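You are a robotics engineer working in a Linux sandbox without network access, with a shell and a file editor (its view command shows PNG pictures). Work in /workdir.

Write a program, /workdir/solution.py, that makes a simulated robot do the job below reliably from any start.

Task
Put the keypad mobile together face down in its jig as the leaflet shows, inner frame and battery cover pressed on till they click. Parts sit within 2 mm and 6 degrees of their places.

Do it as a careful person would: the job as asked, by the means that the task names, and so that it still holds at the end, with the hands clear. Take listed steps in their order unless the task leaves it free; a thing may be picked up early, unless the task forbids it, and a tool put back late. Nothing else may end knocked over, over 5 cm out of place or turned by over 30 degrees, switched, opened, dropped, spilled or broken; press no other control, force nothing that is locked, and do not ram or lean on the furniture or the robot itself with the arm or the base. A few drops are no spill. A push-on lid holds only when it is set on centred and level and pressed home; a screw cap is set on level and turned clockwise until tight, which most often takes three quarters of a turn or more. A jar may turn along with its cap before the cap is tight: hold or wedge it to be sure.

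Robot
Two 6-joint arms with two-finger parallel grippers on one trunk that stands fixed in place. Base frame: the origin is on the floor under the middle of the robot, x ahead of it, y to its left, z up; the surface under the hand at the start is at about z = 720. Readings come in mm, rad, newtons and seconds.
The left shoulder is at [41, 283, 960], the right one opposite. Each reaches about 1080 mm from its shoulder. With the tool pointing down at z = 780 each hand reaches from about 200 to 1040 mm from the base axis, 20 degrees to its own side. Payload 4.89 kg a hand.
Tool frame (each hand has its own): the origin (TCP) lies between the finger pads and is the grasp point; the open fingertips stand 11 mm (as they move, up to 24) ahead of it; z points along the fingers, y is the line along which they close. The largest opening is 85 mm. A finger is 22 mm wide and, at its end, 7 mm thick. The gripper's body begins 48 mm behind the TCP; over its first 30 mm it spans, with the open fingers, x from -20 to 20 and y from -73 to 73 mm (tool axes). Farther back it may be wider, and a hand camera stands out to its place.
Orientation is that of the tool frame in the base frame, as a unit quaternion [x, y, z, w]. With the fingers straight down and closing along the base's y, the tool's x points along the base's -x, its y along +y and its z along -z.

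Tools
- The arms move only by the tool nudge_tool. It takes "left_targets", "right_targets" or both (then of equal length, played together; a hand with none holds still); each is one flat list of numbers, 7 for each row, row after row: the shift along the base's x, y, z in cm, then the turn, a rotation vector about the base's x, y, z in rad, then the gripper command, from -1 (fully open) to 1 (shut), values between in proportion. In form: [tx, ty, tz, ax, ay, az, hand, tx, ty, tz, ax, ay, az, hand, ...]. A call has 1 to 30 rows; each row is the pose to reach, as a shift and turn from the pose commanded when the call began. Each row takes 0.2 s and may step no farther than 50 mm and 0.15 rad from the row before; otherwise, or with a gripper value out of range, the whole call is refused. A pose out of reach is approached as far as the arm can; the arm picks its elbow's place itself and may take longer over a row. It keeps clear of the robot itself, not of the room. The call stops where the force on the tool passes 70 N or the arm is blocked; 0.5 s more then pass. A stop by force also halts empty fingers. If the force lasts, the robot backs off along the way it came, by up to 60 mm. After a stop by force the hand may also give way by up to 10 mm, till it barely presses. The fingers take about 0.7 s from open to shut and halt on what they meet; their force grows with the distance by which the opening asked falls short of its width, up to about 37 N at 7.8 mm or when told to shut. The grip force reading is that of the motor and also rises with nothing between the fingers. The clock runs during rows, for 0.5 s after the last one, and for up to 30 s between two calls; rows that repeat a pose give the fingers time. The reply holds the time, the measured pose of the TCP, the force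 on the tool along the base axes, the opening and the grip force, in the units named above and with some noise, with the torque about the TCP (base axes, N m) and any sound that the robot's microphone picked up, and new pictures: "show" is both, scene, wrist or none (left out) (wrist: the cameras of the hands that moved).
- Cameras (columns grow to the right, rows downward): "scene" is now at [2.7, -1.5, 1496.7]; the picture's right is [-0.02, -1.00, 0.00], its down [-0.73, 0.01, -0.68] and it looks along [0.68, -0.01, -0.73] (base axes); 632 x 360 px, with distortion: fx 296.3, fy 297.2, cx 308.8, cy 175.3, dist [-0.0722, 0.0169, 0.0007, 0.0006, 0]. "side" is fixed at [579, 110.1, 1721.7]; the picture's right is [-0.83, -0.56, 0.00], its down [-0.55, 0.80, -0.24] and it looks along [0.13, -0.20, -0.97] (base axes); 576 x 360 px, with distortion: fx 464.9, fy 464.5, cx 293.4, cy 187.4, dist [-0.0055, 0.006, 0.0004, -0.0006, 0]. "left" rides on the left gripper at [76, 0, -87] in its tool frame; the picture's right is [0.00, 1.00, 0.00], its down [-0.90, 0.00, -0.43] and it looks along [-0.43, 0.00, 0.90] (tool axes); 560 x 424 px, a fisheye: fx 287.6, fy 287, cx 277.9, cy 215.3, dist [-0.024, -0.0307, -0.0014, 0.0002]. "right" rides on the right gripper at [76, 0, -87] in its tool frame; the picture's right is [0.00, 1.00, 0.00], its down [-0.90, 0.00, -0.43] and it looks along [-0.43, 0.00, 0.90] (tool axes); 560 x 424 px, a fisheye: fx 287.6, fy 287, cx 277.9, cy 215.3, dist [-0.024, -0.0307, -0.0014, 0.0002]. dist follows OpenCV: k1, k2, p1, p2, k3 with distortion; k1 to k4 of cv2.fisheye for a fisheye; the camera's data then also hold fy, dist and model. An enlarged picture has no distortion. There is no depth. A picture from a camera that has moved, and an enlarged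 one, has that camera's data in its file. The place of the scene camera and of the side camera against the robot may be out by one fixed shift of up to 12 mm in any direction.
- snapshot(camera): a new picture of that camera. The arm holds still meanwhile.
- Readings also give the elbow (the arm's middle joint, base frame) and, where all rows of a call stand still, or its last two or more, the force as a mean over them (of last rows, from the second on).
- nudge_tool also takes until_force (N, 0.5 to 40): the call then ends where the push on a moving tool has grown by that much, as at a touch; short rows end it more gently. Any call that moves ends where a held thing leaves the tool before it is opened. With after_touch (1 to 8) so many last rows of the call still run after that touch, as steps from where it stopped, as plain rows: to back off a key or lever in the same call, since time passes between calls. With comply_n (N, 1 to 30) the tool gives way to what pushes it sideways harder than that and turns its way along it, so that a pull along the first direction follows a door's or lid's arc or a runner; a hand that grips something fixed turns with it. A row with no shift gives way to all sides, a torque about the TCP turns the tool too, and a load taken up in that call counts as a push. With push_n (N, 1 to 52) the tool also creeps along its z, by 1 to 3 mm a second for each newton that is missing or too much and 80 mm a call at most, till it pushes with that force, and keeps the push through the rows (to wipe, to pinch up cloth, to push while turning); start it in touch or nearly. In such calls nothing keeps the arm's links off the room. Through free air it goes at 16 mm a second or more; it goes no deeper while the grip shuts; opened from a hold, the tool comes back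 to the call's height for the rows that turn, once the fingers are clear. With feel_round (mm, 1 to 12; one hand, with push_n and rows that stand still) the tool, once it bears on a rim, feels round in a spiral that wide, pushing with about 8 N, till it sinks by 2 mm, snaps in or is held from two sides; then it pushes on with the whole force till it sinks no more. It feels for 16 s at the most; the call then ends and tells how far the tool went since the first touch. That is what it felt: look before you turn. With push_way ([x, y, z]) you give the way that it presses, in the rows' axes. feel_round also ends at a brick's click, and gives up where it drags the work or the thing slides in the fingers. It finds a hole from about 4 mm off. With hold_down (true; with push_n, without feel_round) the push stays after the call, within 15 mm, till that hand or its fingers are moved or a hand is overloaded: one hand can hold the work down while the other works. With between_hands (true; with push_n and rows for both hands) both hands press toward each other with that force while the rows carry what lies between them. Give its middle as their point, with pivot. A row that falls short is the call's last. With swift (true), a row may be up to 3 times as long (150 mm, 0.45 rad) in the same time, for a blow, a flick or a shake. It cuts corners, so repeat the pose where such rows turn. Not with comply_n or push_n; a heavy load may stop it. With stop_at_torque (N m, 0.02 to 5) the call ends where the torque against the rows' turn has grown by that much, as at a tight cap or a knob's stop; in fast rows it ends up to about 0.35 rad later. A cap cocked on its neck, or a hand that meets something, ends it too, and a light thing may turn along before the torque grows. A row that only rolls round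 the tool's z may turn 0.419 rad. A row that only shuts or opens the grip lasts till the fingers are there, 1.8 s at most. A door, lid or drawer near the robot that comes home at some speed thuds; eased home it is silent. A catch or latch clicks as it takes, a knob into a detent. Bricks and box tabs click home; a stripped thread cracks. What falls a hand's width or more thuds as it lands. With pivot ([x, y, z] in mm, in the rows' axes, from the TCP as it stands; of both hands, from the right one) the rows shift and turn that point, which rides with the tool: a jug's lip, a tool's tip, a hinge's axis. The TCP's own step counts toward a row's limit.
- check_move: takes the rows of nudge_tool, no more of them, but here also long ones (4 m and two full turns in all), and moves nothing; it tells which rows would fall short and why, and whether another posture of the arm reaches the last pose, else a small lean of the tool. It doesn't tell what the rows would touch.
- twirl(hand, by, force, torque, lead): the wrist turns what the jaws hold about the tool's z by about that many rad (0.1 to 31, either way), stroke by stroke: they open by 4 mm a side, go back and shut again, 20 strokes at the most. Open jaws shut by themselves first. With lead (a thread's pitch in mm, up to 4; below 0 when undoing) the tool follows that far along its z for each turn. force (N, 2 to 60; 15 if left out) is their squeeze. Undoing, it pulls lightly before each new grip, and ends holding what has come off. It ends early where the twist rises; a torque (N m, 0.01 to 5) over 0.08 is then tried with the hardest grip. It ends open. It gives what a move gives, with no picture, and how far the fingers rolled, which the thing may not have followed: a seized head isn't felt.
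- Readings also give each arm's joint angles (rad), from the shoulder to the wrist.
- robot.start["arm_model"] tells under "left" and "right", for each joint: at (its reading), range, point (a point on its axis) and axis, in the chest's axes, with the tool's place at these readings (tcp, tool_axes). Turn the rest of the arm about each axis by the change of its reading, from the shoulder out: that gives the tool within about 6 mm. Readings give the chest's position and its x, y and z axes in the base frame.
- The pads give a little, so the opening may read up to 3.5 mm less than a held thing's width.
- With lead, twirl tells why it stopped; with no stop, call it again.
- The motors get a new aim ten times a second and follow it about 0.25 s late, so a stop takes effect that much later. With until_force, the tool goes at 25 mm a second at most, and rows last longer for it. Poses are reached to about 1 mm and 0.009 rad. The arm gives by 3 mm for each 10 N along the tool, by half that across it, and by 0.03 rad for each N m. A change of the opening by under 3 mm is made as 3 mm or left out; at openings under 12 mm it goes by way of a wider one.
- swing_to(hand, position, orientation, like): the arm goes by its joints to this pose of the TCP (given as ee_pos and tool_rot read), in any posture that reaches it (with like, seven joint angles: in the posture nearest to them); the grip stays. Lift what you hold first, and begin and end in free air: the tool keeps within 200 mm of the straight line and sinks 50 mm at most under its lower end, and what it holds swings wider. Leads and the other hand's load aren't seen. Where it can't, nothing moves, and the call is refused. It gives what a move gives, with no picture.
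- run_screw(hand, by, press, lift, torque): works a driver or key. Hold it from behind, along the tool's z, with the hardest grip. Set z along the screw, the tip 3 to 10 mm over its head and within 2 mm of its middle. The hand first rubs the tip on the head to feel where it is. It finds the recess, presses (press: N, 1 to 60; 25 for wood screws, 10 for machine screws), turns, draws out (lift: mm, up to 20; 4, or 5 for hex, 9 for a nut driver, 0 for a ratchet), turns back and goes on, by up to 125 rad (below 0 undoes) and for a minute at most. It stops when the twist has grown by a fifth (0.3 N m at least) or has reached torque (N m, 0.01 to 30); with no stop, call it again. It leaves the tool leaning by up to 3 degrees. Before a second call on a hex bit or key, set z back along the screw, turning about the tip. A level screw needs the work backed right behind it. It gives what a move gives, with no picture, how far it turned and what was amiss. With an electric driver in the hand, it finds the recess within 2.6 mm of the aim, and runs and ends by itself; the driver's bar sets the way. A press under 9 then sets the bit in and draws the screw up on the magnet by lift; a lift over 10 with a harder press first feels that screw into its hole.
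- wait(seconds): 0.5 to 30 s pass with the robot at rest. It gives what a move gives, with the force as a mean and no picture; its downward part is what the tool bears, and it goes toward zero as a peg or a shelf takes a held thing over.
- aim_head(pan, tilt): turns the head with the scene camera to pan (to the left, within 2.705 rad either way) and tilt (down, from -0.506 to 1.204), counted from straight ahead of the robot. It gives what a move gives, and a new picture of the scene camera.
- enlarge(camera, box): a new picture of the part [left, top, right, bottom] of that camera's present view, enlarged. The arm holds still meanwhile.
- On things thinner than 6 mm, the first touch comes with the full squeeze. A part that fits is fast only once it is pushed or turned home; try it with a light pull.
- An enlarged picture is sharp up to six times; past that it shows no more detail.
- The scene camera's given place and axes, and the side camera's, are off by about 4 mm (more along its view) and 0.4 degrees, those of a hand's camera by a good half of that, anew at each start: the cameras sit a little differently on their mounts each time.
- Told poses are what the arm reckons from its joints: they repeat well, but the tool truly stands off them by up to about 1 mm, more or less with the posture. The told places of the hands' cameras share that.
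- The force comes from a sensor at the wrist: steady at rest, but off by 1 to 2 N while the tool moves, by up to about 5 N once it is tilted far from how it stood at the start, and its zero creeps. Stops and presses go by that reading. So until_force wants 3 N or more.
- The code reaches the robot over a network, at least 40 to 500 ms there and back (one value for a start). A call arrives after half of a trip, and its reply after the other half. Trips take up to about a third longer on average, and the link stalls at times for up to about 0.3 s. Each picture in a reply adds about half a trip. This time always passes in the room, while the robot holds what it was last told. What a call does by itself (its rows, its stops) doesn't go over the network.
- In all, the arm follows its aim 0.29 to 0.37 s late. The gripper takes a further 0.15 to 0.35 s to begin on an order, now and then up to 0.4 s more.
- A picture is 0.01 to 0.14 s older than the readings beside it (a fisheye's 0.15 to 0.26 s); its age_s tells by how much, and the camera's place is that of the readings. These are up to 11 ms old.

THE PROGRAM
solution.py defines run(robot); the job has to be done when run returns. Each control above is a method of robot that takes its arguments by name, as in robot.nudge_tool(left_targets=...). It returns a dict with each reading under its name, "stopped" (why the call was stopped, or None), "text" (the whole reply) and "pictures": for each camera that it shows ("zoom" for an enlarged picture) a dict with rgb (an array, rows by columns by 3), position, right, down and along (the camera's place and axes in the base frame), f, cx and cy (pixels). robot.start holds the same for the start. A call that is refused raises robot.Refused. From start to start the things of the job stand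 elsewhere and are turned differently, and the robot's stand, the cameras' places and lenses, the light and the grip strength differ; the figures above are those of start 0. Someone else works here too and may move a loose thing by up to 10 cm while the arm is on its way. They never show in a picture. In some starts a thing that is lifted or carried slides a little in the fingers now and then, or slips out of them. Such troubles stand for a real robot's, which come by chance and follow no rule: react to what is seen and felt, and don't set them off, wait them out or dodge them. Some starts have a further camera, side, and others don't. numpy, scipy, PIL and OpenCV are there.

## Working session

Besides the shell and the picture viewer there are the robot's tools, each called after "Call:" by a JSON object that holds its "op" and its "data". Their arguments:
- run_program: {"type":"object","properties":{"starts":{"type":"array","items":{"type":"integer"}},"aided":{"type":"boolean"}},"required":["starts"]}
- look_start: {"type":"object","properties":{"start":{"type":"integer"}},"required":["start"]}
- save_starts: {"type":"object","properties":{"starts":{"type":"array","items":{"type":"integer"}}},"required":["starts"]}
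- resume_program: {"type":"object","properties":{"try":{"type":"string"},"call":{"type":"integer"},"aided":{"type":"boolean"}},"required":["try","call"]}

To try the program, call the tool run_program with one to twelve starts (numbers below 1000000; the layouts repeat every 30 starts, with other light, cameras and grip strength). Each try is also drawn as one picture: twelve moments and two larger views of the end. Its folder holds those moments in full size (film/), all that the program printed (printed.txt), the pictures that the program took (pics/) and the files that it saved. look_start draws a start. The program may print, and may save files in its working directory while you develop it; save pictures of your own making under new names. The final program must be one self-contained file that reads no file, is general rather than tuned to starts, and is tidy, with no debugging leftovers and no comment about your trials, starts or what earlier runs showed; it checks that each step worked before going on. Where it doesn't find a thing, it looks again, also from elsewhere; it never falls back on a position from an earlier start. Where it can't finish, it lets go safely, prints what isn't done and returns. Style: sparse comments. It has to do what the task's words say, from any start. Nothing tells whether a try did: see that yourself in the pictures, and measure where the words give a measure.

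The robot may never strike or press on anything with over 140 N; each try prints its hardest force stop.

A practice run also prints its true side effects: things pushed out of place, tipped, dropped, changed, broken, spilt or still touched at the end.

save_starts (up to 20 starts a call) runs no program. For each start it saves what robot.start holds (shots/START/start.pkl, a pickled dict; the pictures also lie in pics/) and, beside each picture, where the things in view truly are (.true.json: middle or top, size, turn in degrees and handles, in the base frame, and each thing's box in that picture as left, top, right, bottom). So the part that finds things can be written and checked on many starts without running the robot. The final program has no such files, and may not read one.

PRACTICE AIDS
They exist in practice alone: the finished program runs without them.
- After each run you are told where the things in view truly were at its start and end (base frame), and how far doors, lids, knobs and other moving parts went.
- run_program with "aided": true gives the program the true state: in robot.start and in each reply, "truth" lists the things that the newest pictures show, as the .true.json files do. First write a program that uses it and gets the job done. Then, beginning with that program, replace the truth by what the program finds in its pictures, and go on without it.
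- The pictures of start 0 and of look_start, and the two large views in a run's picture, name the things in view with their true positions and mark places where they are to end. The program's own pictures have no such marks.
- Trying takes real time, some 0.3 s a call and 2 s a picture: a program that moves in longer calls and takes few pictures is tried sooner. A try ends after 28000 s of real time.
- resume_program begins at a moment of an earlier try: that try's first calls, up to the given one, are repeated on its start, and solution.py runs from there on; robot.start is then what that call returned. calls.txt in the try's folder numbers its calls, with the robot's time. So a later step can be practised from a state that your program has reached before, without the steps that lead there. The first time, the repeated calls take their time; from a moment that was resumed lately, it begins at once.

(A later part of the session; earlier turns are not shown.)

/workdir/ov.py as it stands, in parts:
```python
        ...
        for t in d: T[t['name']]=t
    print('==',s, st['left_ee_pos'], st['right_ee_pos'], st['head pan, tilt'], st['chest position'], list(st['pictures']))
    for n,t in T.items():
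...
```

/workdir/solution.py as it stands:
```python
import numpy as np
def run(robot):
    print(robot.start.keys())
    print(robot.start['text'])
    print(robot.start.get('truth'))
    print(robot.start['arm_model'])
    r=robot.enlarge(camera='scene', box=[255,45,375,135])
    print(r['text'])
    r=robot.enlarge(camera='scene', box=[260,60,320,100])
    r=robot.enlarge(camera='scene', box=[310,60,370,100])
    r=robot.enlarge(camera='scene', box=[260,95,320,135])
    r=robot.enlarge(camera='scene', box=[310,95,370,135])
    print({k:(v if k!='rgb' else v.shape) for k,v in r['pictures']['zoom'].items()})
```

View /workdir/tmp/ov0.png

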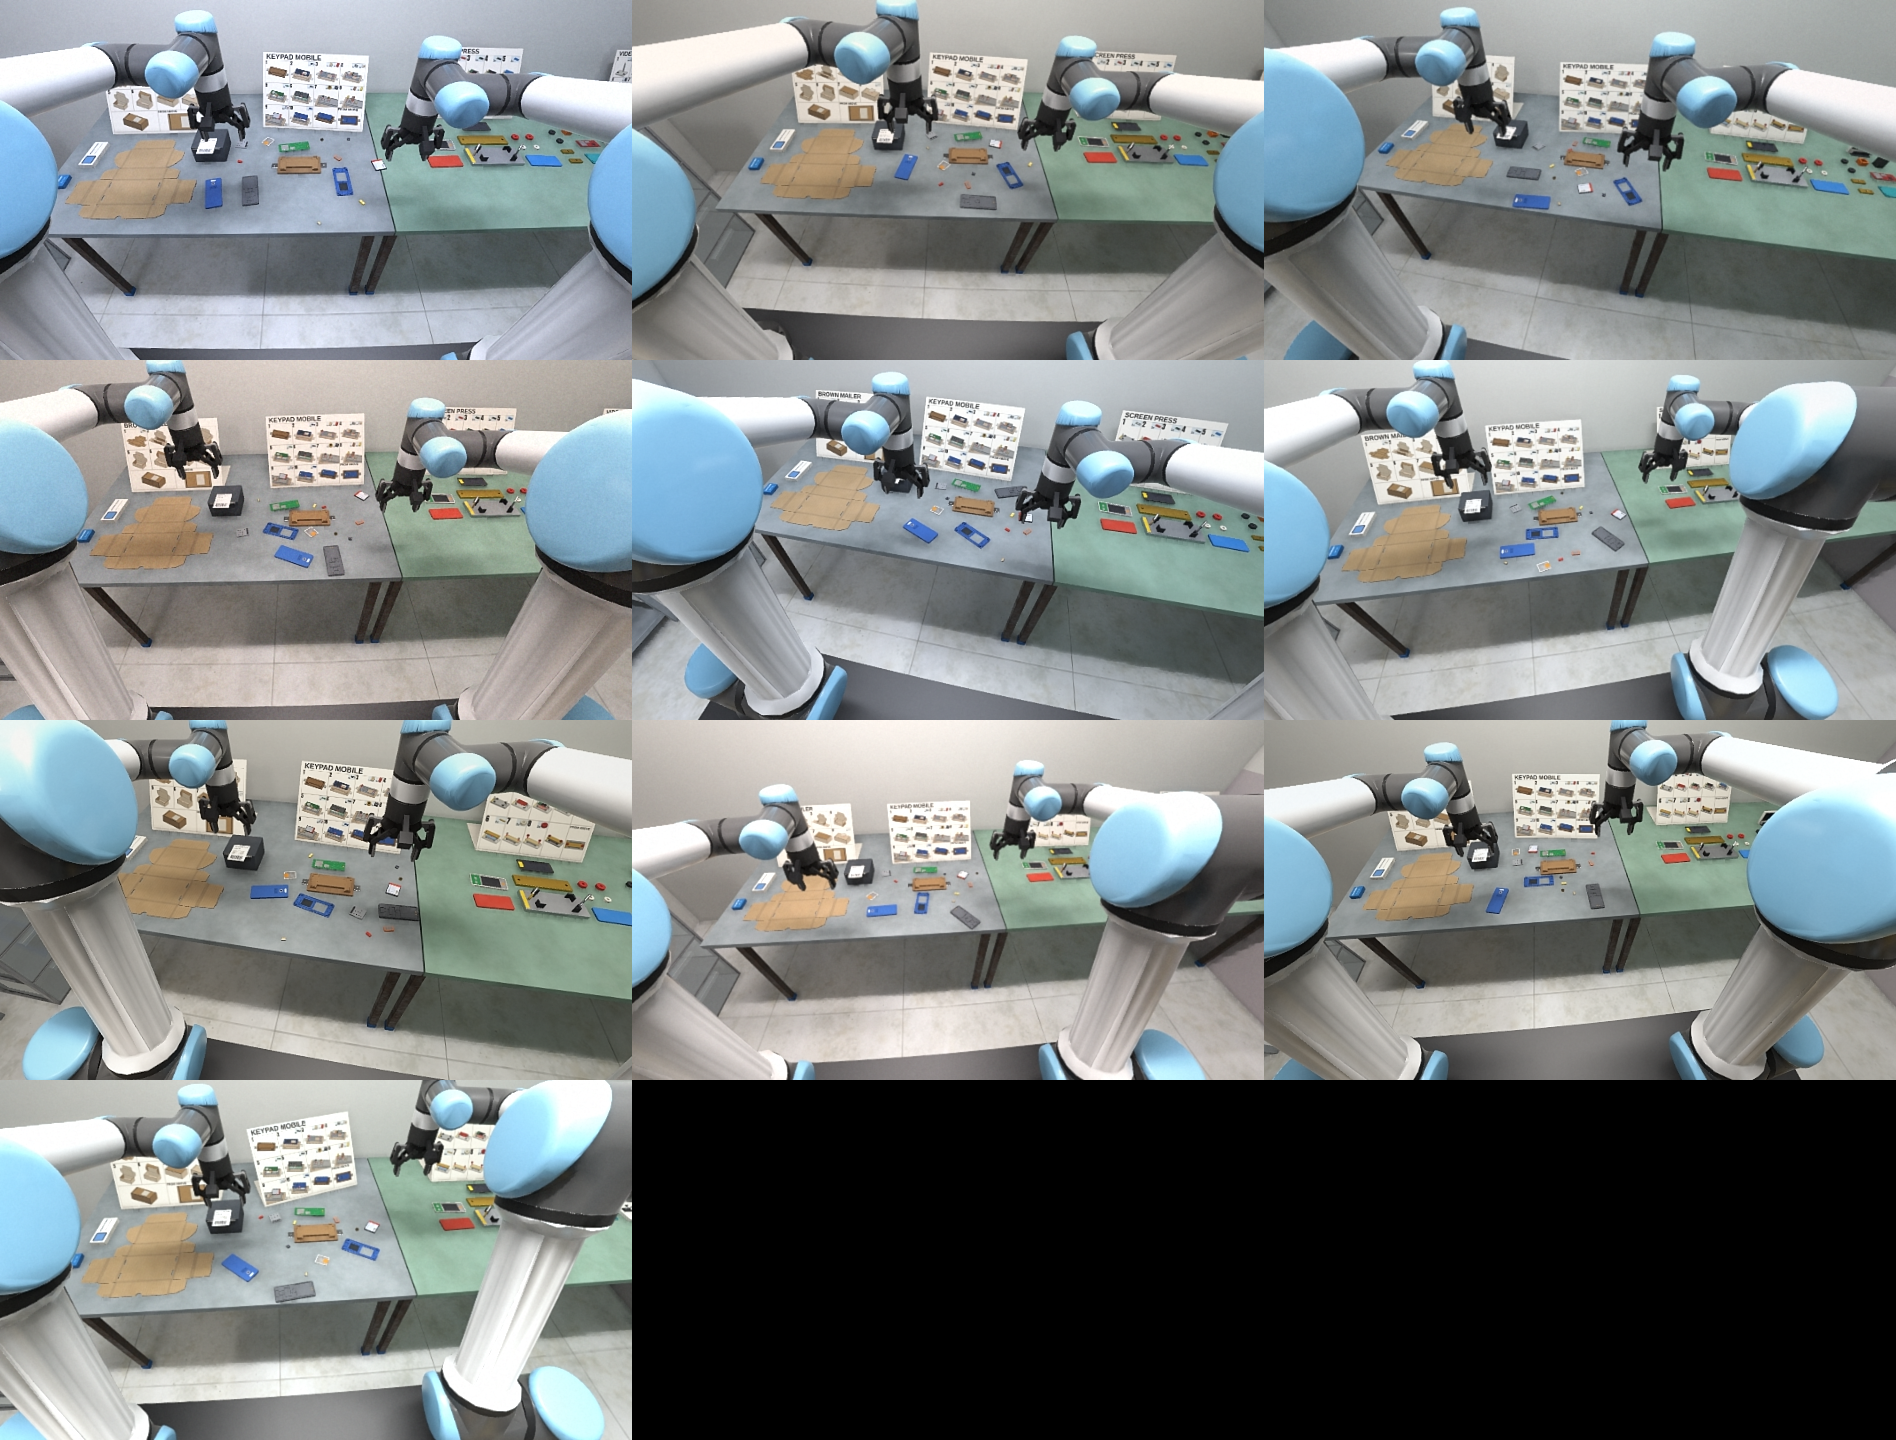

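View /workdir/tmp/ov1.png

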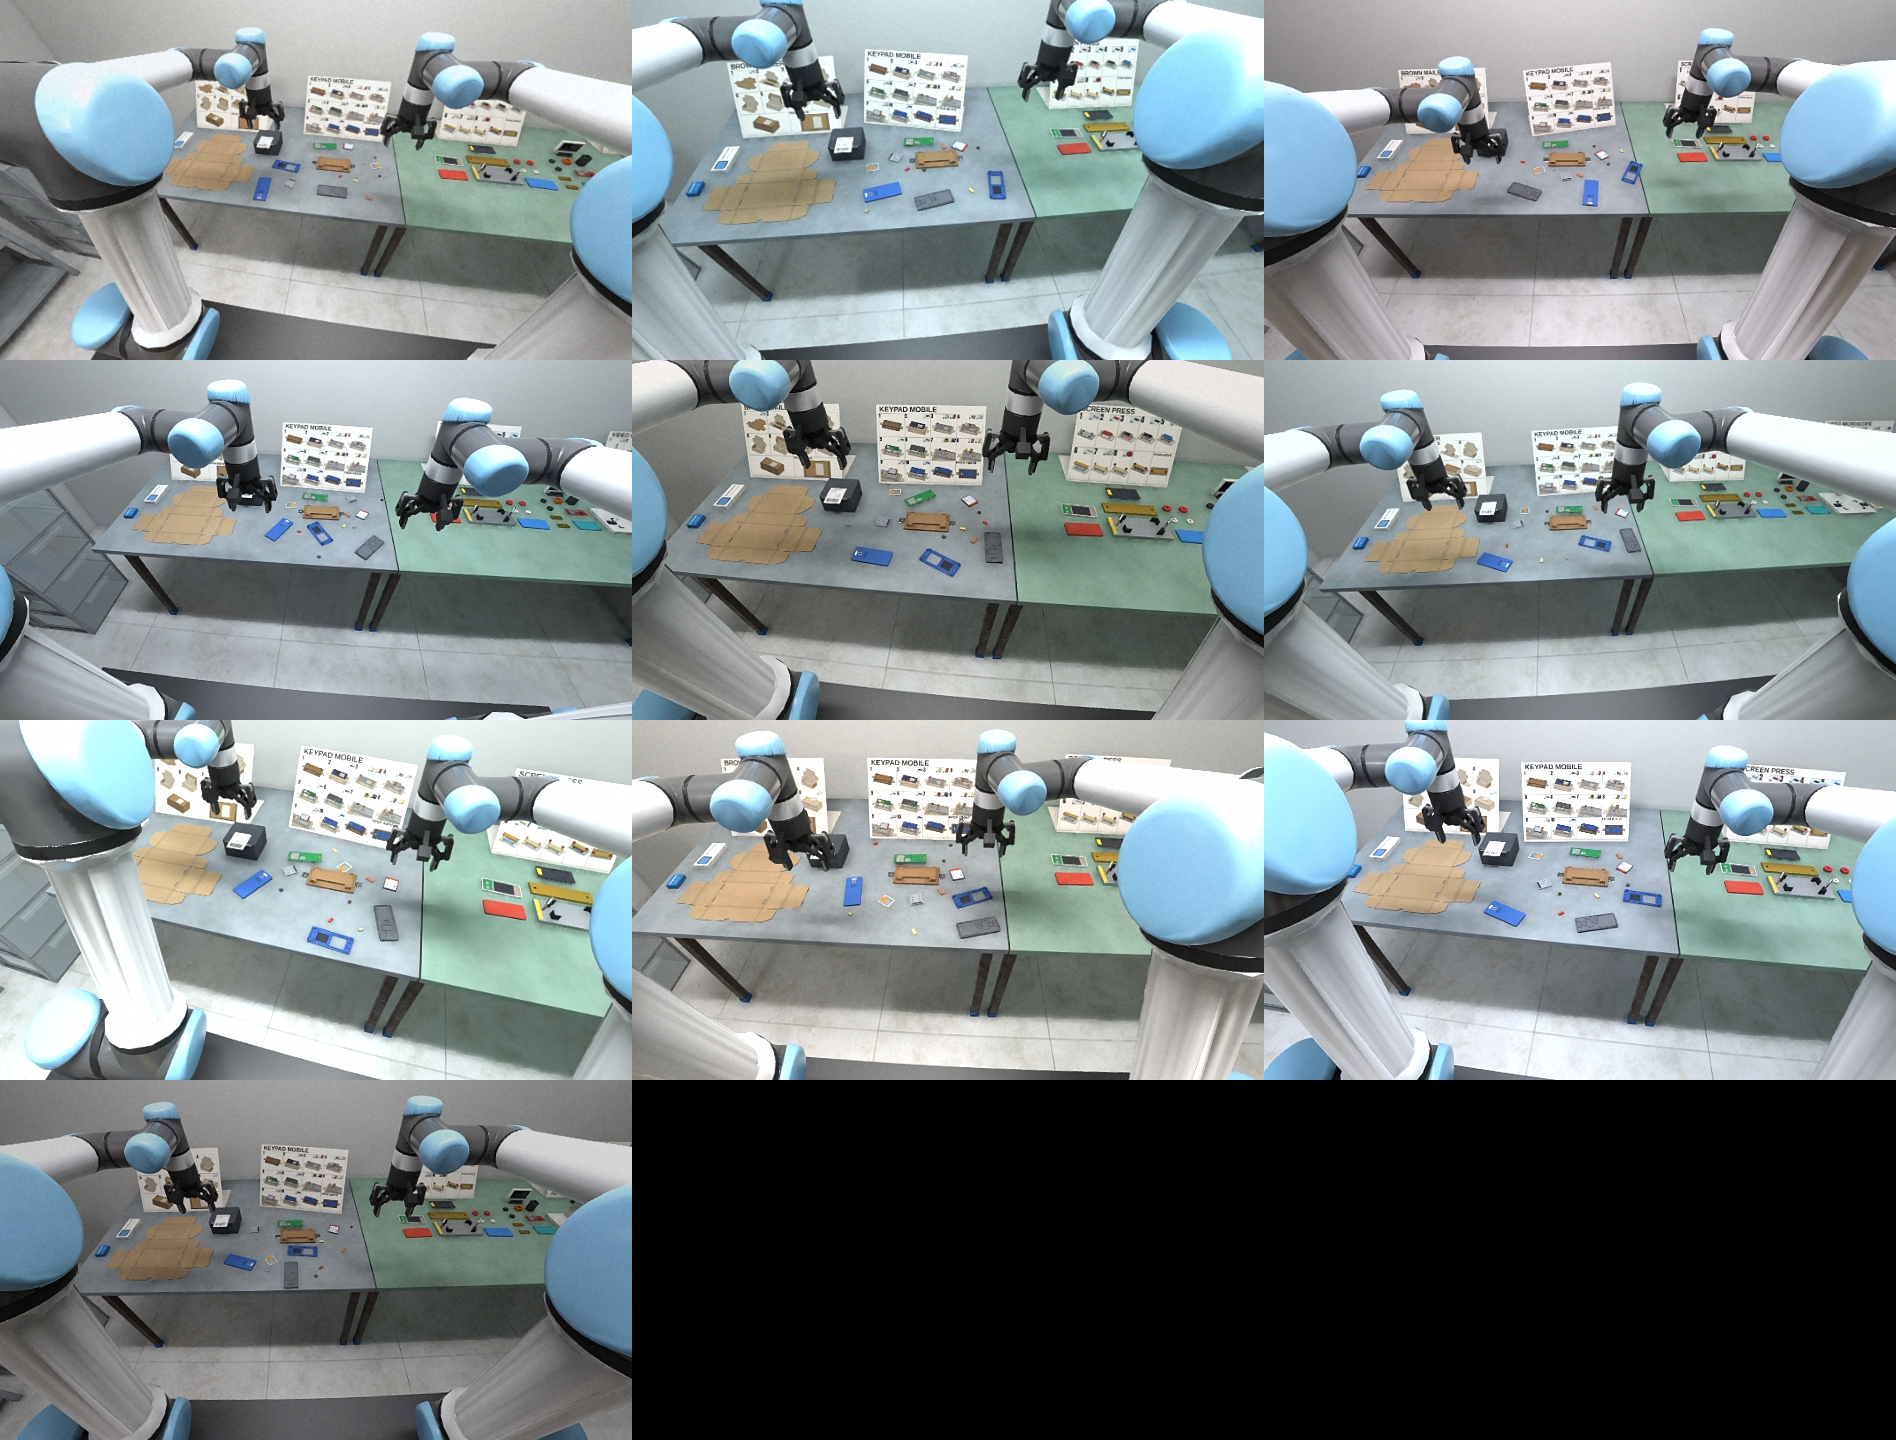

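```bash
cd /workdir; cat > lib0.py <<'E'
import numpy as np, cv2, pickle, time
from scipy.spatial.transform import Rotation as Rot

DOWN = Rot.from_quat([0, 1, 0, 0])
def down(yaw, pitch=0.0):
    return Rot.from_rotvec([0, 0, yaw]) * Rot.from_rotvec([0, pitch, 0]) * DOWN

class Arm:
    def __init__(s, robot, side):
        s.robot, s.side = robot, side
        s.read(robot.start)
        s.cp, s.cr = s.p.copy(), s.r
        s.g = -1.0 if s.w > 84 else 1 - 2 * s.w / 85
    def read(s, r):
        s.last = r
        s.p = np.array(r[s.side + '_ee_pos'], float)
        s.r = Rot.from_quat(r[s.side + '_tool_rot'])
        s.w = r[s.side + '_width']
        s.f = np.array(r[s.side + '_wrist_force'], float)
    def go(s, p=None, r=None, w=None, step=40, astep=0.14, hold=1, **kw):
        p = s.cp if p is None else np.array(p, float)
        r = s.cr if r is None else r
        if w is not None: s.g = float(np.clip(1 - 2 * w / 85, -1, 1))
        while True:
            d = p - s.cp; a = (r * s.cr.inv()).as_rotvec()
            n = int(max(1, np.ceil(np.linalg.norm(d) / step), np.ceil(np.linalg.norm(a) / astep)))
            m = min(n, 30 - hold)
            rows = []
            for i in list(range(1, m + 1)) + [m] * hold:
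                rows += list(d * i / n / 10) + list(a * i / n) + [s.g]
            res = s.robot.nudge_tool(**{s.side + '_targets': [float(x) for x in rows]}, **kw)
            s.read(res)
            s.cp = s.cp + d * m / n; s.cr = Rot.from_rotvec(a * m / n) * s.cr
            if res['stopped']:
                s.cp, s.cr = s.p.copy(), s.r
                return res
            if m == n: return res

def project(pic, P):
    P = np.atleast_2d(P) - pic['position']
    x, y, z = P @ pic['right'], P @ pic['down'], P @ pic['along']
    if pic.get('model') == 'fisheye':
        rr = np.hypot(x, y) + 1e-9; th = np.arctan2(rr, z); k = pic['dist']
        td = th * (1 + k[0] * th**2 + k[1] * th**4 + k[2] * th**6 + k[3] * th**8)
        u, v = x * td / rr, y * td / rr
    elif 'dist' in pic:
        k = pic['dist']; a, b = x / z, y / z; r2 = a * a + b * b
        m = 1 + k[0] * r2 + k[1] * r2**2 + k[4] * r2**3
        u = a * m + 2 * k[2] * a * b + k[3] * (r2 + 2 * a * a); v = b * m + k[2] * (r2 + 2 * b * b) + 2 * k[3] * a * b
    else:
        u, v = x / z, y / z
    return np.stack([pic['cx'] + pic['f'] * u, pic['cy'] + pic.get('fy', pic['f']) * v], -1)

def hit(pic, uv, z):
    uv = np.atleast_2d(uv).astype(float)
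    d = pic['along'] + np.outer((uv[:, 0] - pic['cx']) / pic['f'], pic['right']) + np.outer((uv[:, 1] - pic['cy']) / pic['f'], pic['down'])
    return pic['position'] + d * ((z - pic['position'][2]) / d[:, 2])[:, None]
E
cat > dev.py <<'E'
import json, numpy as np, cv2
from lib0 import *
def load(path):
    d=json.load(open(path.replace('.png','.json')))
    for k in ('position','right','down','along'): d[k]=np.array(d[k],float)
    d['rgb']=cv2.imread(path)[:,:,::-1].copy()
    return d
def save(name,rgb): cv2.imwrite(name,np.ascontiguousarray(rgb[:,:,::-1]) if rgb.ndim==3 else rgb)
E
python3 -c "
from dev import *
p=load('runs/002_start0/pics/001_zoom.png')
print(p['f'],p['cx'],p['cy'])
print(hit(p,[[114,325],[503,342]],720))
for z in (900,950,1000): print(hit(p,[[112,29],[528,44]],z))
"
```

```text
1150.9 291.5 513.6
[[1012.35765882  175.17024337  720.        ]
 [ 975.88407559 -244.66813694  720.        ]]
[[1338.25836142  186.05940301  900.        ]
 [1291.47589878 -294.09756494  900.        ]]
[[1226.34631504  170.34301261  950.        ]
 [1183.4839515  -269.57958564  950.        ]]
[[1114.43426867  154.62662222 1000.        ]
 [1075.49200423 -245.06160634 1000.        ]]
```

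```bash
cd /workdir; cat > ex1.py <<'E'
def zoom(robot, side, pic, P, half):
    u = project(pic, P)[0]
    b = [u[0]-half*1.32, u[1]-half, u[0]+half*1.32, u[1]+half]
    return robot.enlarge(camera=side, box=[float(x) for x in b])
def run(robot):
    R = Arm(robot, 'right'); L = Arm(robot, 'left')
    L.go([500, 450, 1050])
    A = np.array([1012,175,720.]); B = np.array([976,-245,720.]); U = np.array([100,-10,280.])
    for col in (0.27,0.73):
        c = A + (B-A)*col + U*0.45
        r = R.go([c[0]-150, c[1], 960], down(0, -np.radians(62)), show='wrist', hold=3)
        print(r['text'])
        pic = r['pictures']['right']
        for i in ((0.14,0.38) if col<0.5 else (0.62,0.86)):
            for j in (0.74,0.46,0.17):
                zoom(robot,'right',pic,A+(B-A)*i+U*j,50)
    R.go([700,-100,950], down(0))
    T = {t['name']:t for t in robot.start['truth']}
E
cat lib0.py ex1.py > solution.py
```

```text
(no output)
```

Call:
{"op": "run_program", "data": {"starts": [0], "aided": true}}

```text
start 0: the program ran to its end; ended at 12 s after 16 calls; force stops 0; side effects: none; picture: runs/003_start0/film.png
truly, at the start (base frame, mm): blue front shell middle [709.0, -133.0, 725.0], turned 4.0 degrees; red earpiece middle [814.0, 245.0, 722.0], turned -19.0 degrees; silver charging socket middle [533.0, -44.0, 722.0], turned -48.0 degrees; white display middle [928.0, 146.0, 722.0], turned 146.0 degrees; grey keypad middle [911.0, 249.0, 723.0], turned 83.0 degrees; green main board middle [888.0, 41.0, 730.0], turned -82.0 degrees; yellow torch lamp middle [612.0, -190.0, 723.0], turned 129.0 degrees; black phone camera middle [939.0, -180.0, 723.0], turned -93.0 degrees; gold vibration motor middle [936.0, -72.0, 723.0], turned -107.0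 degrees; orange ringer middle [827.0, -126.0, 723.0], turned 133.0 degrees; keypad mobile battery middle [787.0, -278.0, 723.0], turned 12.0 degrees; grey inner frame middle [671.0, 188.0, 725.0], turned 8.0 degrees; blue battery cover middle [661.0, 314.0, 724.0], turned -168.0 degrees; return label middle [823.0, 355.0, 795.0], turned -90.0 degrees; brown mailer right inner wall middle [672.0, 417.0, 721.0], turned to 0.0 degrees (shut 90.0, open 0.0); brown mailer right wall top middle [672.0, 449.0, 721.0], turned to 0.0 degrees (shut 90.0, open 0.0)
truly, at the end (base frame, mm): blue front shell middle [709.0, -133.0, 725.0], turned 4.0 degrees; red earpiece middle [814.0, 245.0, 722.0], turned -19.0 degrees; silver charging socket middle [533.0, -44.0, 722.0], turned -48.0 degrees; white display middle [928.0, 146.0, 722.0], turned 146.0 degrees; grey keypad middle [911.0, 249.0, 723.0], turned 83.0 degrees; green main board middle [888.0, 41.0, 730.0], turned -82.0 degrees; yellow torch lamp middle [612.0, -190.0, 723.0], turned 129.0 degrees; black phone camera middle [939.0, -180.0, 723.0], turned -93.0 degrees; gold vibration motor middle [936.0, -72.0, 723.0], turned -107.0 degrees; orange ringer middle [827.0, -126.0, 723.0], turned 133.0 degrees; keypad mobile battery middle [787.0, -278.0, 723.0], turned 12.0 degrees; grey inner frame middle [671.0, 188.0, 725.0], turned 8.0 degrees; blue battery cover middle [661.0, 314.0, 724.0], turned -168.0 degrees; brown mailer right front ear middle [587.0, 490.0, 721.0], turned to -0.0 degrees (shut 90.0, open 0.0); brown mailer right wall top middle [672.0, 449.0, 721.0], turned to 0.0 degrees (shut 90.0, open 0.0); brown mailer right outer wall middle [672.0, 482.0, 721.0], turned to -0.0 degrees (shut 90.0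, open 0.0)
truly, parts that move: brown mailer right inner wall turns from 90 (shut) to 0 (open) degrees: 0 at the start, 0 to 0 on the way, 0 at the end; brown mailer right wall top turns from 90 (shut) to 0 (open) degrees: 0 at the start, 0 to 0 on the way, 0 at the end; brown mailer right front ear turns from 90 (shut) to 0 (open) degrees: -0 at the start, -0 to -0 on the way, -0 at the end; brown mailer right outer wall turns from 90 (shut) to 0 (open) degrees: -0 at the start, -0 to -0 on the way, -0 at the end
time_s: 6.0
left_ee_pos: [499.6, 449.8, 1049.6]
left_tool_rot: [0.0, 1.0, 0.0, 0.0]
left_wrist_force: [0.4, -0.2, 0.3]
left_mean force: [0.52, -0.22, 0.43]
left_wrist_torque: [0.05, 0.05, 0.0]
left_width: 85.1
left_finger_force: 0.0
left_joint angles: [-0.377, -0.147, 0.0, 1.944, 1.799, 1.571, -0.377]
left_elbow: [5.0, 391.2, 1380.0]
right_ee_pos: [896.3, 56.9, 960.1]
right_tool_rot: [0.001, 0.857, -0.002, 0.516]
right_wrist_force: [-0.5, -1.1, 1.6]
right_mean force: [0.65, -0.63, 2.46]
right_wrist_torque: [0.09, 0.11, 0.1]
right_width: 85.1
right_finger_force: 0.0
right_joint angles: [0.483, 1.068, 0.0, 0.972, 3.07, 1.997, 0.241]
right_elbow: [385.9, -240.9, 1164.9]
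right joints allow a turn about the tool's z of: [2.793, -3.142]
chest position: [-0.2, 0.0, 959.9]
chest axes: [[1.0, 0.0, 0.0], [0.0, 1.0, 0.0], [0.0, 0.0, 1.0]]
head pan, tilt: [-0.017, 0.82]
time_s: 8.9
left_ee_pos: [499.5, 450.2, 1049.5]
left_tool_rot: [0.0, 1.0, 0.0, 0.0]
left_wrist_force: [0.4, 0.1, 0.5]
left_mean force: [0.34, 0.23, 0.49]
left_wrist_torque: [0.0, 0.06, -0.01]
left_width: 85.1
left_finger_force: 0.0
left_joint angles: [-0.377, -0.147, 0.0, 1.946, 1.799, 1.571, -0.379]
left_elbow: [5.0, 391.2, 1380.0]
right_ee_pos: [880.2, -135.8, 960.0]
right_tool_rot: [0.0, 0.857, -0.001, 0.516]
right_wrist_force: [-0.4, -0.3, 2.0]
right_mean force: [-0.54, -0.59, 1.93]
right_wrist_torque: [0.07, 0.17, 0.01]
right_width: 85.1
right_finger_force: 0.0
right_joint angles: [0.237, 0.834, 0.0, 1.461, 3.367, 1.784, 0.113]
right_elbow: [364.1, -339.1, 1245.1]
right joints allow a turn about the tool's z of: [2.793, -3.142]
chest position: [-0.2, 0.0, 959.9]
chest axes: [[1.0, 0.0, 0.0], [0.0, 1.0, 0.0], [0.0, 0.0, 1.0]]
head pan, tilt: [-0.017, 0.82]
```

```bash
cd /workdir; ls runs/003_start0/pics/*.png; cat > mont.py <<'E'
import sys, cv2, numpy as np
out, cols, rot = sys.argv[1], int(sys.argv[2]), int(sys.argv[3])
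ims=[cv2.imread(f) for f in sys.argv[4:]]
if rot: ims=[i[::-1,::-1].copy() for i in ims]
h=max(i.shape[0] for i in ims); w=max(i.shape[1] for i in ims)
rows=(len(ims)+cols-1)//cols
W=np.zeros((rows*h,cols*w,3),np.uint8)
for k,i in enumerate(ims):
    W[k//cols*h:k//cols*h+i.shape[0],k%cols*w:k%cols*w+i.shape[1]]=i
cv2.imwrite(out,W)
E
cd runs/003_start0/pics; z=($(ls *zoom.png)); python3 ../../../mont.py ../../../tmp/a.png 2 1 ${z[0]} ${z[3]} ${z[1]} ${z[4]} ${z[2]} ${z[5]};  python3 ../../../mont.py ../../../tmp/b.png 2 1 ${z[6]} ${z[9]} ${z[7]} ${z[10]} ${z[8]} ${z[11]}
```

```text
runs/003_start0/pics/000_left.png
runs/003_start0/pics/000_right.png
runs/003_start0/pics/000_scene.png
runs/003_start0/pics/000_side.png
runs/003_start0/pics/002_right.png
runs/003_start0/pics/004_zoom.png
runs/003_start0/pics/005_zoom.png
runs/003_start0/pics/006_zoom.png
runs/003_start0/pics/007_zoom.png
runs/003_start0/pics/008_zoom.png
runs/003_start0/pics/009_zoom.png
runs/003_start0/pics/010_right.png
runs/003_start0/pics/011_zoom.png
runs/003_start0/pics/012_zoom.png
runs/003_start0/pics/013_zoom.png
runs/003_start0/pics/014_zoom.png
runs/003_start0/pics/015_zoom.png
runs/003_start0/pics/016_zoom.png
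```

View /workdir/tmp/a.png

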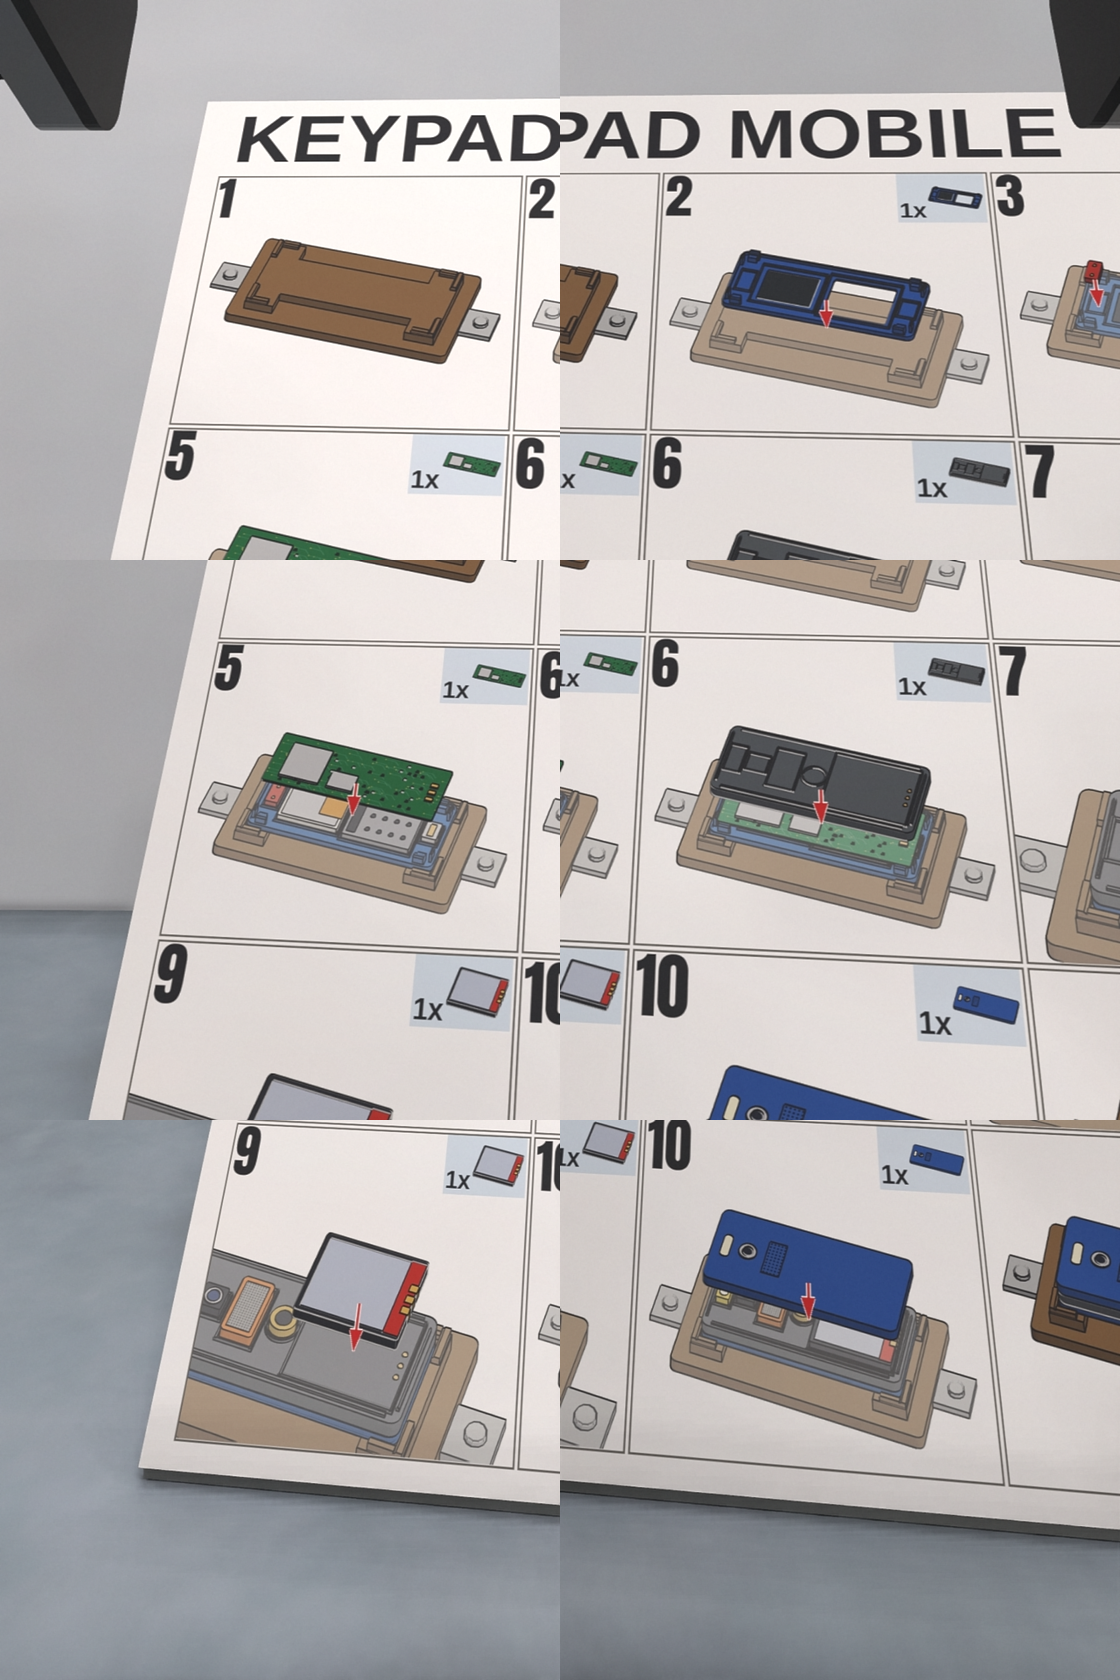

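View /workdir/tmp/b.png

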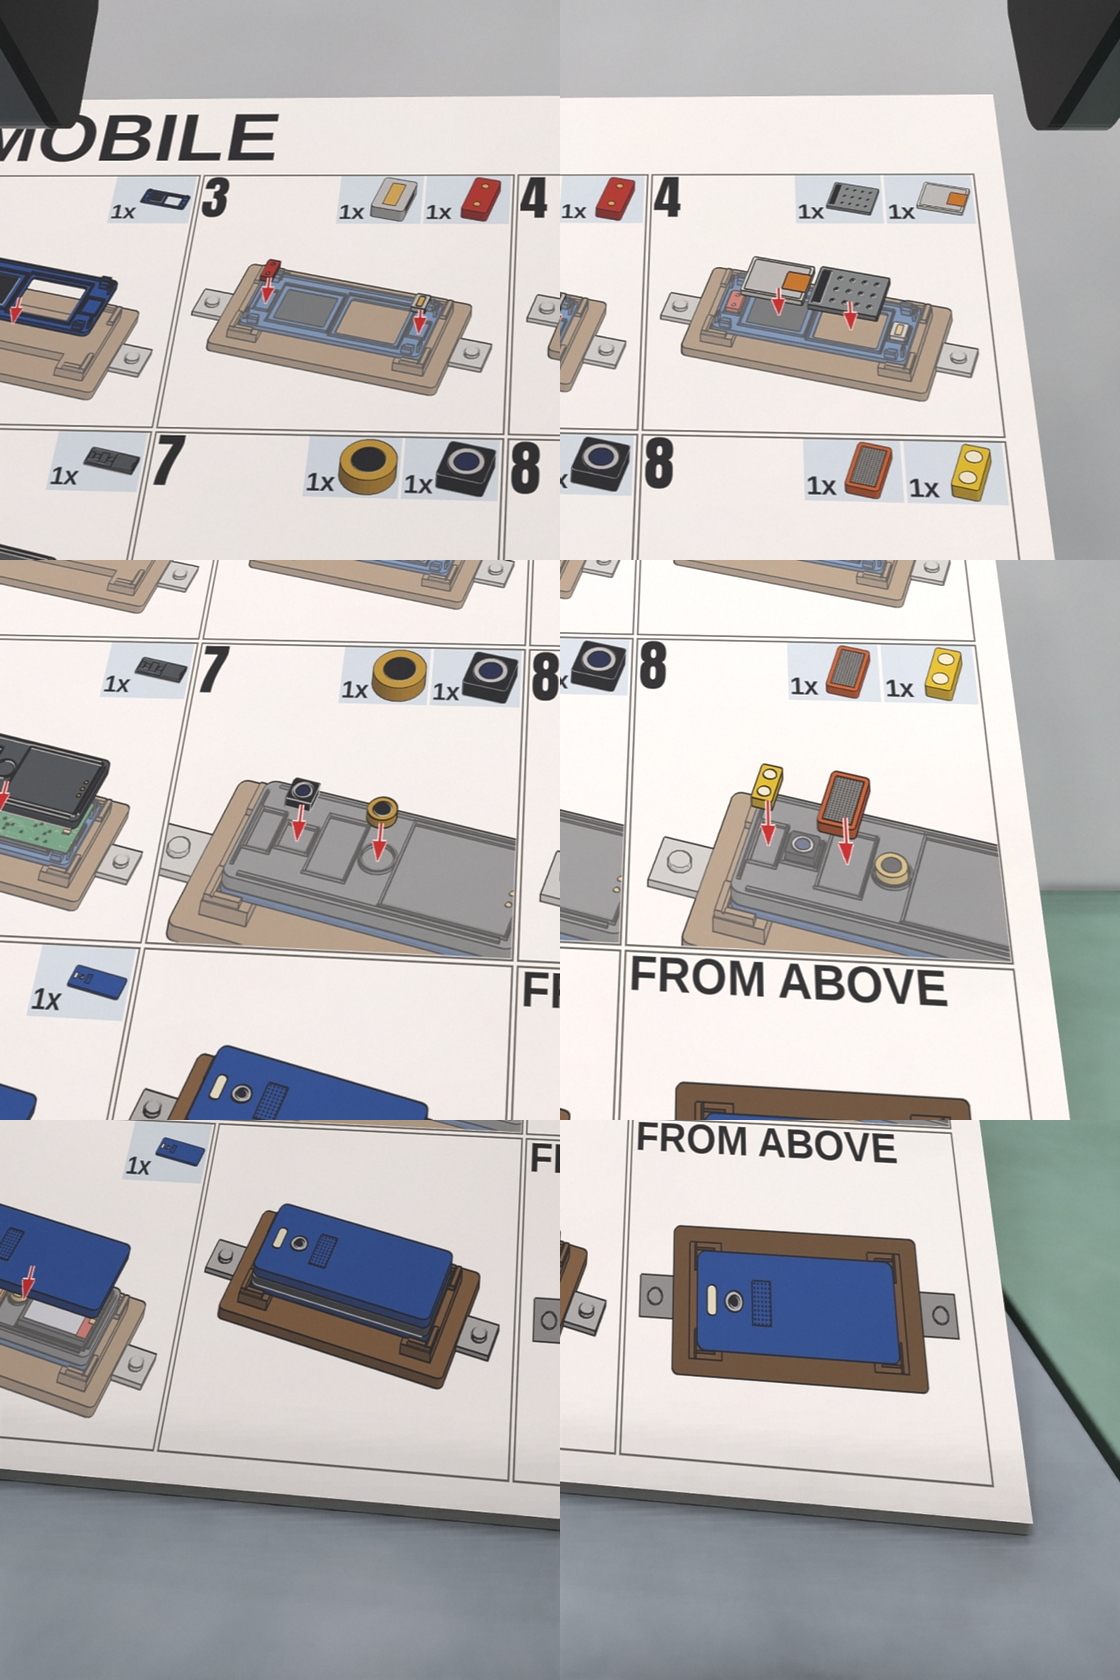

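```bash
cd /workdir; cat >> lib0.py <<'E'

def cam_model(arm):
    pic = arm.robot.start['pictures'][arm.side]
    p0 = np.array(arm.robot.start[arm.side + '_ee_pos']); r0 = Rot.from_quat(arm.robot.start[arm.side + '_tool_rot'])
    m = {k: v for k, v in pic.items() if k != 'rgb'}
    d = arm.r * r0.inv()
    m['position'] = arm.p + d.apply(np.array(pic['position']) - p0)
    for k in ('right', 'down', 'along'): m[k] = d.apply(np.array(pic[k]))
    return m

def zoom_on(arm, pts):
    m = cam_model(arm)
    u = project(m, np.array(pts, float))
    lo, hi = u.min(0), u.max(0)
    b = [max(0, lo[0]), max(0, lo[1]), min(559, hi[0]), min(423, hi[1])]
    r = arm.robot.enlarge(camera=arm.side, box=[float(x) for x in b])
    return r['pictures']['zoom']

def corners(c, yaw, lx, ly, z):
    R = Rot.from_rotvec([0, 0, yaw])
    return [np.array([c[0], c[1], z]) + R.apply([a * lx / 2, b * ly / 2, 0]) for a in (-1, 1) for b in (-1, 1)]
E
cat > ex2.py <<'E'
def run(robot):
    R = Arm(robot, 'right'); L = Arm(robot, 'left')
    L.go([450, 550, 1050])
    T = {t['name']:t for t in robot.start['truth'] if 'size' in t and 'label' not in t['name']}
    T['jig'] = dict(centre=[790,20,725], size=[200,100,10], yaw=-90)
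    out = {}
    for n, t in T.items():
        c = np.array(t['centre']); yaw = np.radians(t['yaw'])
        big = t['size'][0] > 100
        for k, (dx, z) in enumerate(((45, 860 if big else 800), (-20, 800 if big else 770))):
            if c[1] > 230: z = max(z, 830)
            R.go([R.cp[0], R.cp[1], max(R.cp[2], z)], hold=0)
            R.go([c[0]+dx, c[1], max(R.cp[2], z)], hold=0)
            R.go([c[0]+dx, c[1], z], hold=3)
            pic = zoom_on(R, corners(c, yaw, t['size'][0]+10, t['size'][1]+10, 725))
            out[n, k] = (pic, t)
    pickle.dump(out, open('parts.pkl', 'wb'))
E
cat lib0.py ex2.py > solution.py
```

```text
(no output)
```

Call:
{"op": "run_program", "data": {"starts": [0], "aided": true}}

```text
start 0: the program ran to its end; ended at 124 s after 113 calls; force stops 0; side effects: none; picture: runs/004_start0/film.png
truly, at the start (base frame, mm): blue front shell middle [709.0, -133.0, 725.0], turned 4.0 degrees; red earpiece middle [814.0, 245.0, 722.0], turned -19.0 degrees; silver charging socket middle [533.0, -44.0, 722.0], turned -48.0 degrees; white display middle [928.0, 146.0, 722.0], turned 146.0 degrees; grey keypad middle [911.0, 249.0, 723.0], turned 83.0 degrees; green main board middle [888.0, 41.0, 730.0], turned -82.0 degrees; yellow torch lamp middle [612.0, -190.0, 723.0], turned 129.0 degrees; black phone camera middle [939.0, -180.0, 723.0], turned -93.0 degrees; gold vibration motor middle [936.0, -72.0, 723.0], turned -107.0 degrees; orange ringer middle [827.0, -126.0, 723.0], turned 133.0 degrees; keypad mobile battery middle [787.0, -278.0, 723.0], turned 12.0 degrees; grey inner frame middle [671.0, 188.0, 725.0], turned 8.0 degrees; blue battery cover middle [661.0, 314.0, 724.0], turned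 -168.0 degrees; return label middle [823.0, 355.0, 795.0], turned -90.0 degrees; brown mailer right inner wall middle [672.0, 417.0, 721.0], turned to 0.0 degrees (shut 90.0, open 0.0); brown mailer right wall top middle [672.0, 449.0, 721.0], turned to 0.0 degrees (shut 90.0, open 0.0)
truly, at the end (base frame, mm): blue front shell middle [709.0, -133.0, 725.0], turned 4.0 degrees; red earpiece middle [814.0, 245.0, 722.0], turned -19.0 degrees; silver charging socket middle [533.0, -44.0, 722.0], turned -48.0 degrees; white display middle [928.0, 146.0, 722.0], turned 146.0 degrees; grey keypad middle [911.0, 249.0, 723.0], turned 83.0 degrees; green main board middle [888.0, 41.0, 730.0], turned -82.0 degrees; yellow torch lamp middle [612.0, -190.0, 723.0], turned 129.0 degrees; black phone camera middle [939.0, -180.0, 723.0], turned -93.0 degrees; gold vibration motor middle [936.0, -72.0, 723.0], turned -107.0 degrees; orange ringer middle [827.0, -126.0, 723.0], turned 133.0 degrees; keypad mobile battery middle [787.0, -278.0, 723.0], turned 12.0 degrees; grey inner frame middle [671.0, 188.0, 725.0], turned 8.0 degrees; blue battery cover middle [661.0, 314.0, 724.0], turned -168.0 degrees; brown mailer front wall middle [586.0, 610.0, 721.0], turned to 0.0 degrees (shut 90.0, open 0.0); brown mailer right front ear middle [587.0, 490.0, 721.0], turned to -0.0 degrees (shut 90.0, open 0.0); brown mailer left front ear middle [587.0, 730.0, 721.0], turned to -0.0 degrees (shut 90.0, open 0.0)
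truly, parts that move: brown mailer right inner wall turns from 90 (shut) to 0 (open) degrees: 0 at the start, 0 to 0 on the way, 0 at the end; brown mailer right wall top turns from 90 (shut) to 0 (open) degrees: 0 at the start, 0 to 0 on the way, 0 at the end; brown mailer front wall turns from 90 (shut) to 0 (open) degrees: 0 at the start, 0 to 0 on the way, 0 at the end; brown mailer right front ear turns from 90 (shut) to 0 (open) degrees: -0 at the start, -0 to -0 on the way, -0 at the end; brown mailer left front ear turns from 90 (shut) to 0 (open) degrees: -0 at the start, -0 to -0 on the way, -0 at the end
```

```bash
cd /workdir; ls runs/004_start0; cd runs/004_start0/pics; z=($(ls *zoom.png)); echo ${#z[@]}; python3 -c "
import pickle,glob
d=pickle.load(open(glob.glob('/workdir/runs/004_start0/**/parts.pkl',recursive=True)[0],'rb'))
for k,(p,t) in d.items(): print(k,p['rgb'].shape,p['f'],p['position'])
"; python3 ../../../mont.py ../../../tmp/a.png 3 0 ${z[0]} ${z[1]} ${z[26]} ${z[22]} ${z[23]} ${z[27]}
```

```text
calls.txt
film
film.png
parts.pkl
pics
printed.txt
solution.py
28
('blue front shell', 0) (560, 560, 3) 785.5 [ 678.1 -133.8  946.5]
('blue front shell', 1) (560, 560, 3) 821.7 [ 613.2 -134.1  886.6]
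('red earpiece', 0) (560, 560, 3) 2089.0 [726.9 122.3 916.1]
('red earpiece', 1) (560, 560, 3) 2089.0 [661.3 121.9 916.1]
('silver charging socket', 0) (560, 560, 3) 2089.0 [ 445.9 -166.7  885.7]
('silver charging socket', 1) (560, 560, 3) 2089.0 [ 380.8 -167.   856.3]
('white display', 0) (560, 560, 3) 1385.2 [803.2   7.7 885.5]
('white display', 1) (560, 560, 3) 1236.0 [739.    7.7 855.6]
('grey keypad', 0) (560, 560, 3) 1545.9 [765.4  68.6 914.8]
('grey keypad', 1) (560, 560, 3) 1642.2 [700.1  68.1 915.1]
('green main board', 0) (560, 560, 3) 971.0 [ 742.6 -139.6  945.2]
('green main board', 1) (560, 560, 3) 698.4 [ 677.3 -139.9  884.8]
('yellow torch lamp', 0) (560, 560, 3) 2089.0 [ 466.3 -370.4  884.5]
('yellow torch lamp', 1) (560, 560, 3) 2089.0 [ 401.2 -371.   855.1]
('black phone camera', 0) (560, 560, 3) 2089.0 [ 793.5 -360.7  885. ]
('black phone camera', 1) (560, 560, 3) 2089.0 [ 728.2 -360.5  854.8]
('gold vibration motor', 0) (560, 560, 3) 2089.0 [ 790.5 -252.7  885. ]
('gold vibration motor', 1) (560, 560, 3) 2089.0 [ 725.8 -252.5  855. ]
('orange ringer', 0) (560, 560, 3) 2089.0 [ 681.6 -306.5  885.1]
('orange ringer', 1) (560, 560, 3) 2089.0 [ 617.  -307.3  855.2]
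('keypad mobile battery', 0) (560, 560, 3) 1304.2 [ 641.9 -458.9  885. ]
('keypad mobile battery', 1) (560, 560, 3) 1065.6 [ 576.7 -459.   854.8]
('grey inner frame', 0) (560, 560, 3) 1064.7 [525.6   7.1 945. ]
('grey inner frame', 1) (560, 560, 3) 826.4 [460.2   7.2 885. ]
('blue battery cover', 0) (560, 560, 3) 1055.0 [515.1 132.8 945.3]
('blue battery cover', 1) (560, 560, 3) 1050.2 [450.3 133.3 914.9]
('jig', 0) (560, 560, 3) 558.5 [ 644.6 -161.1  945.4]
('jig', 1) (560, 560, 3) 290.0 [ 579.7 -160.9  885. ]
```

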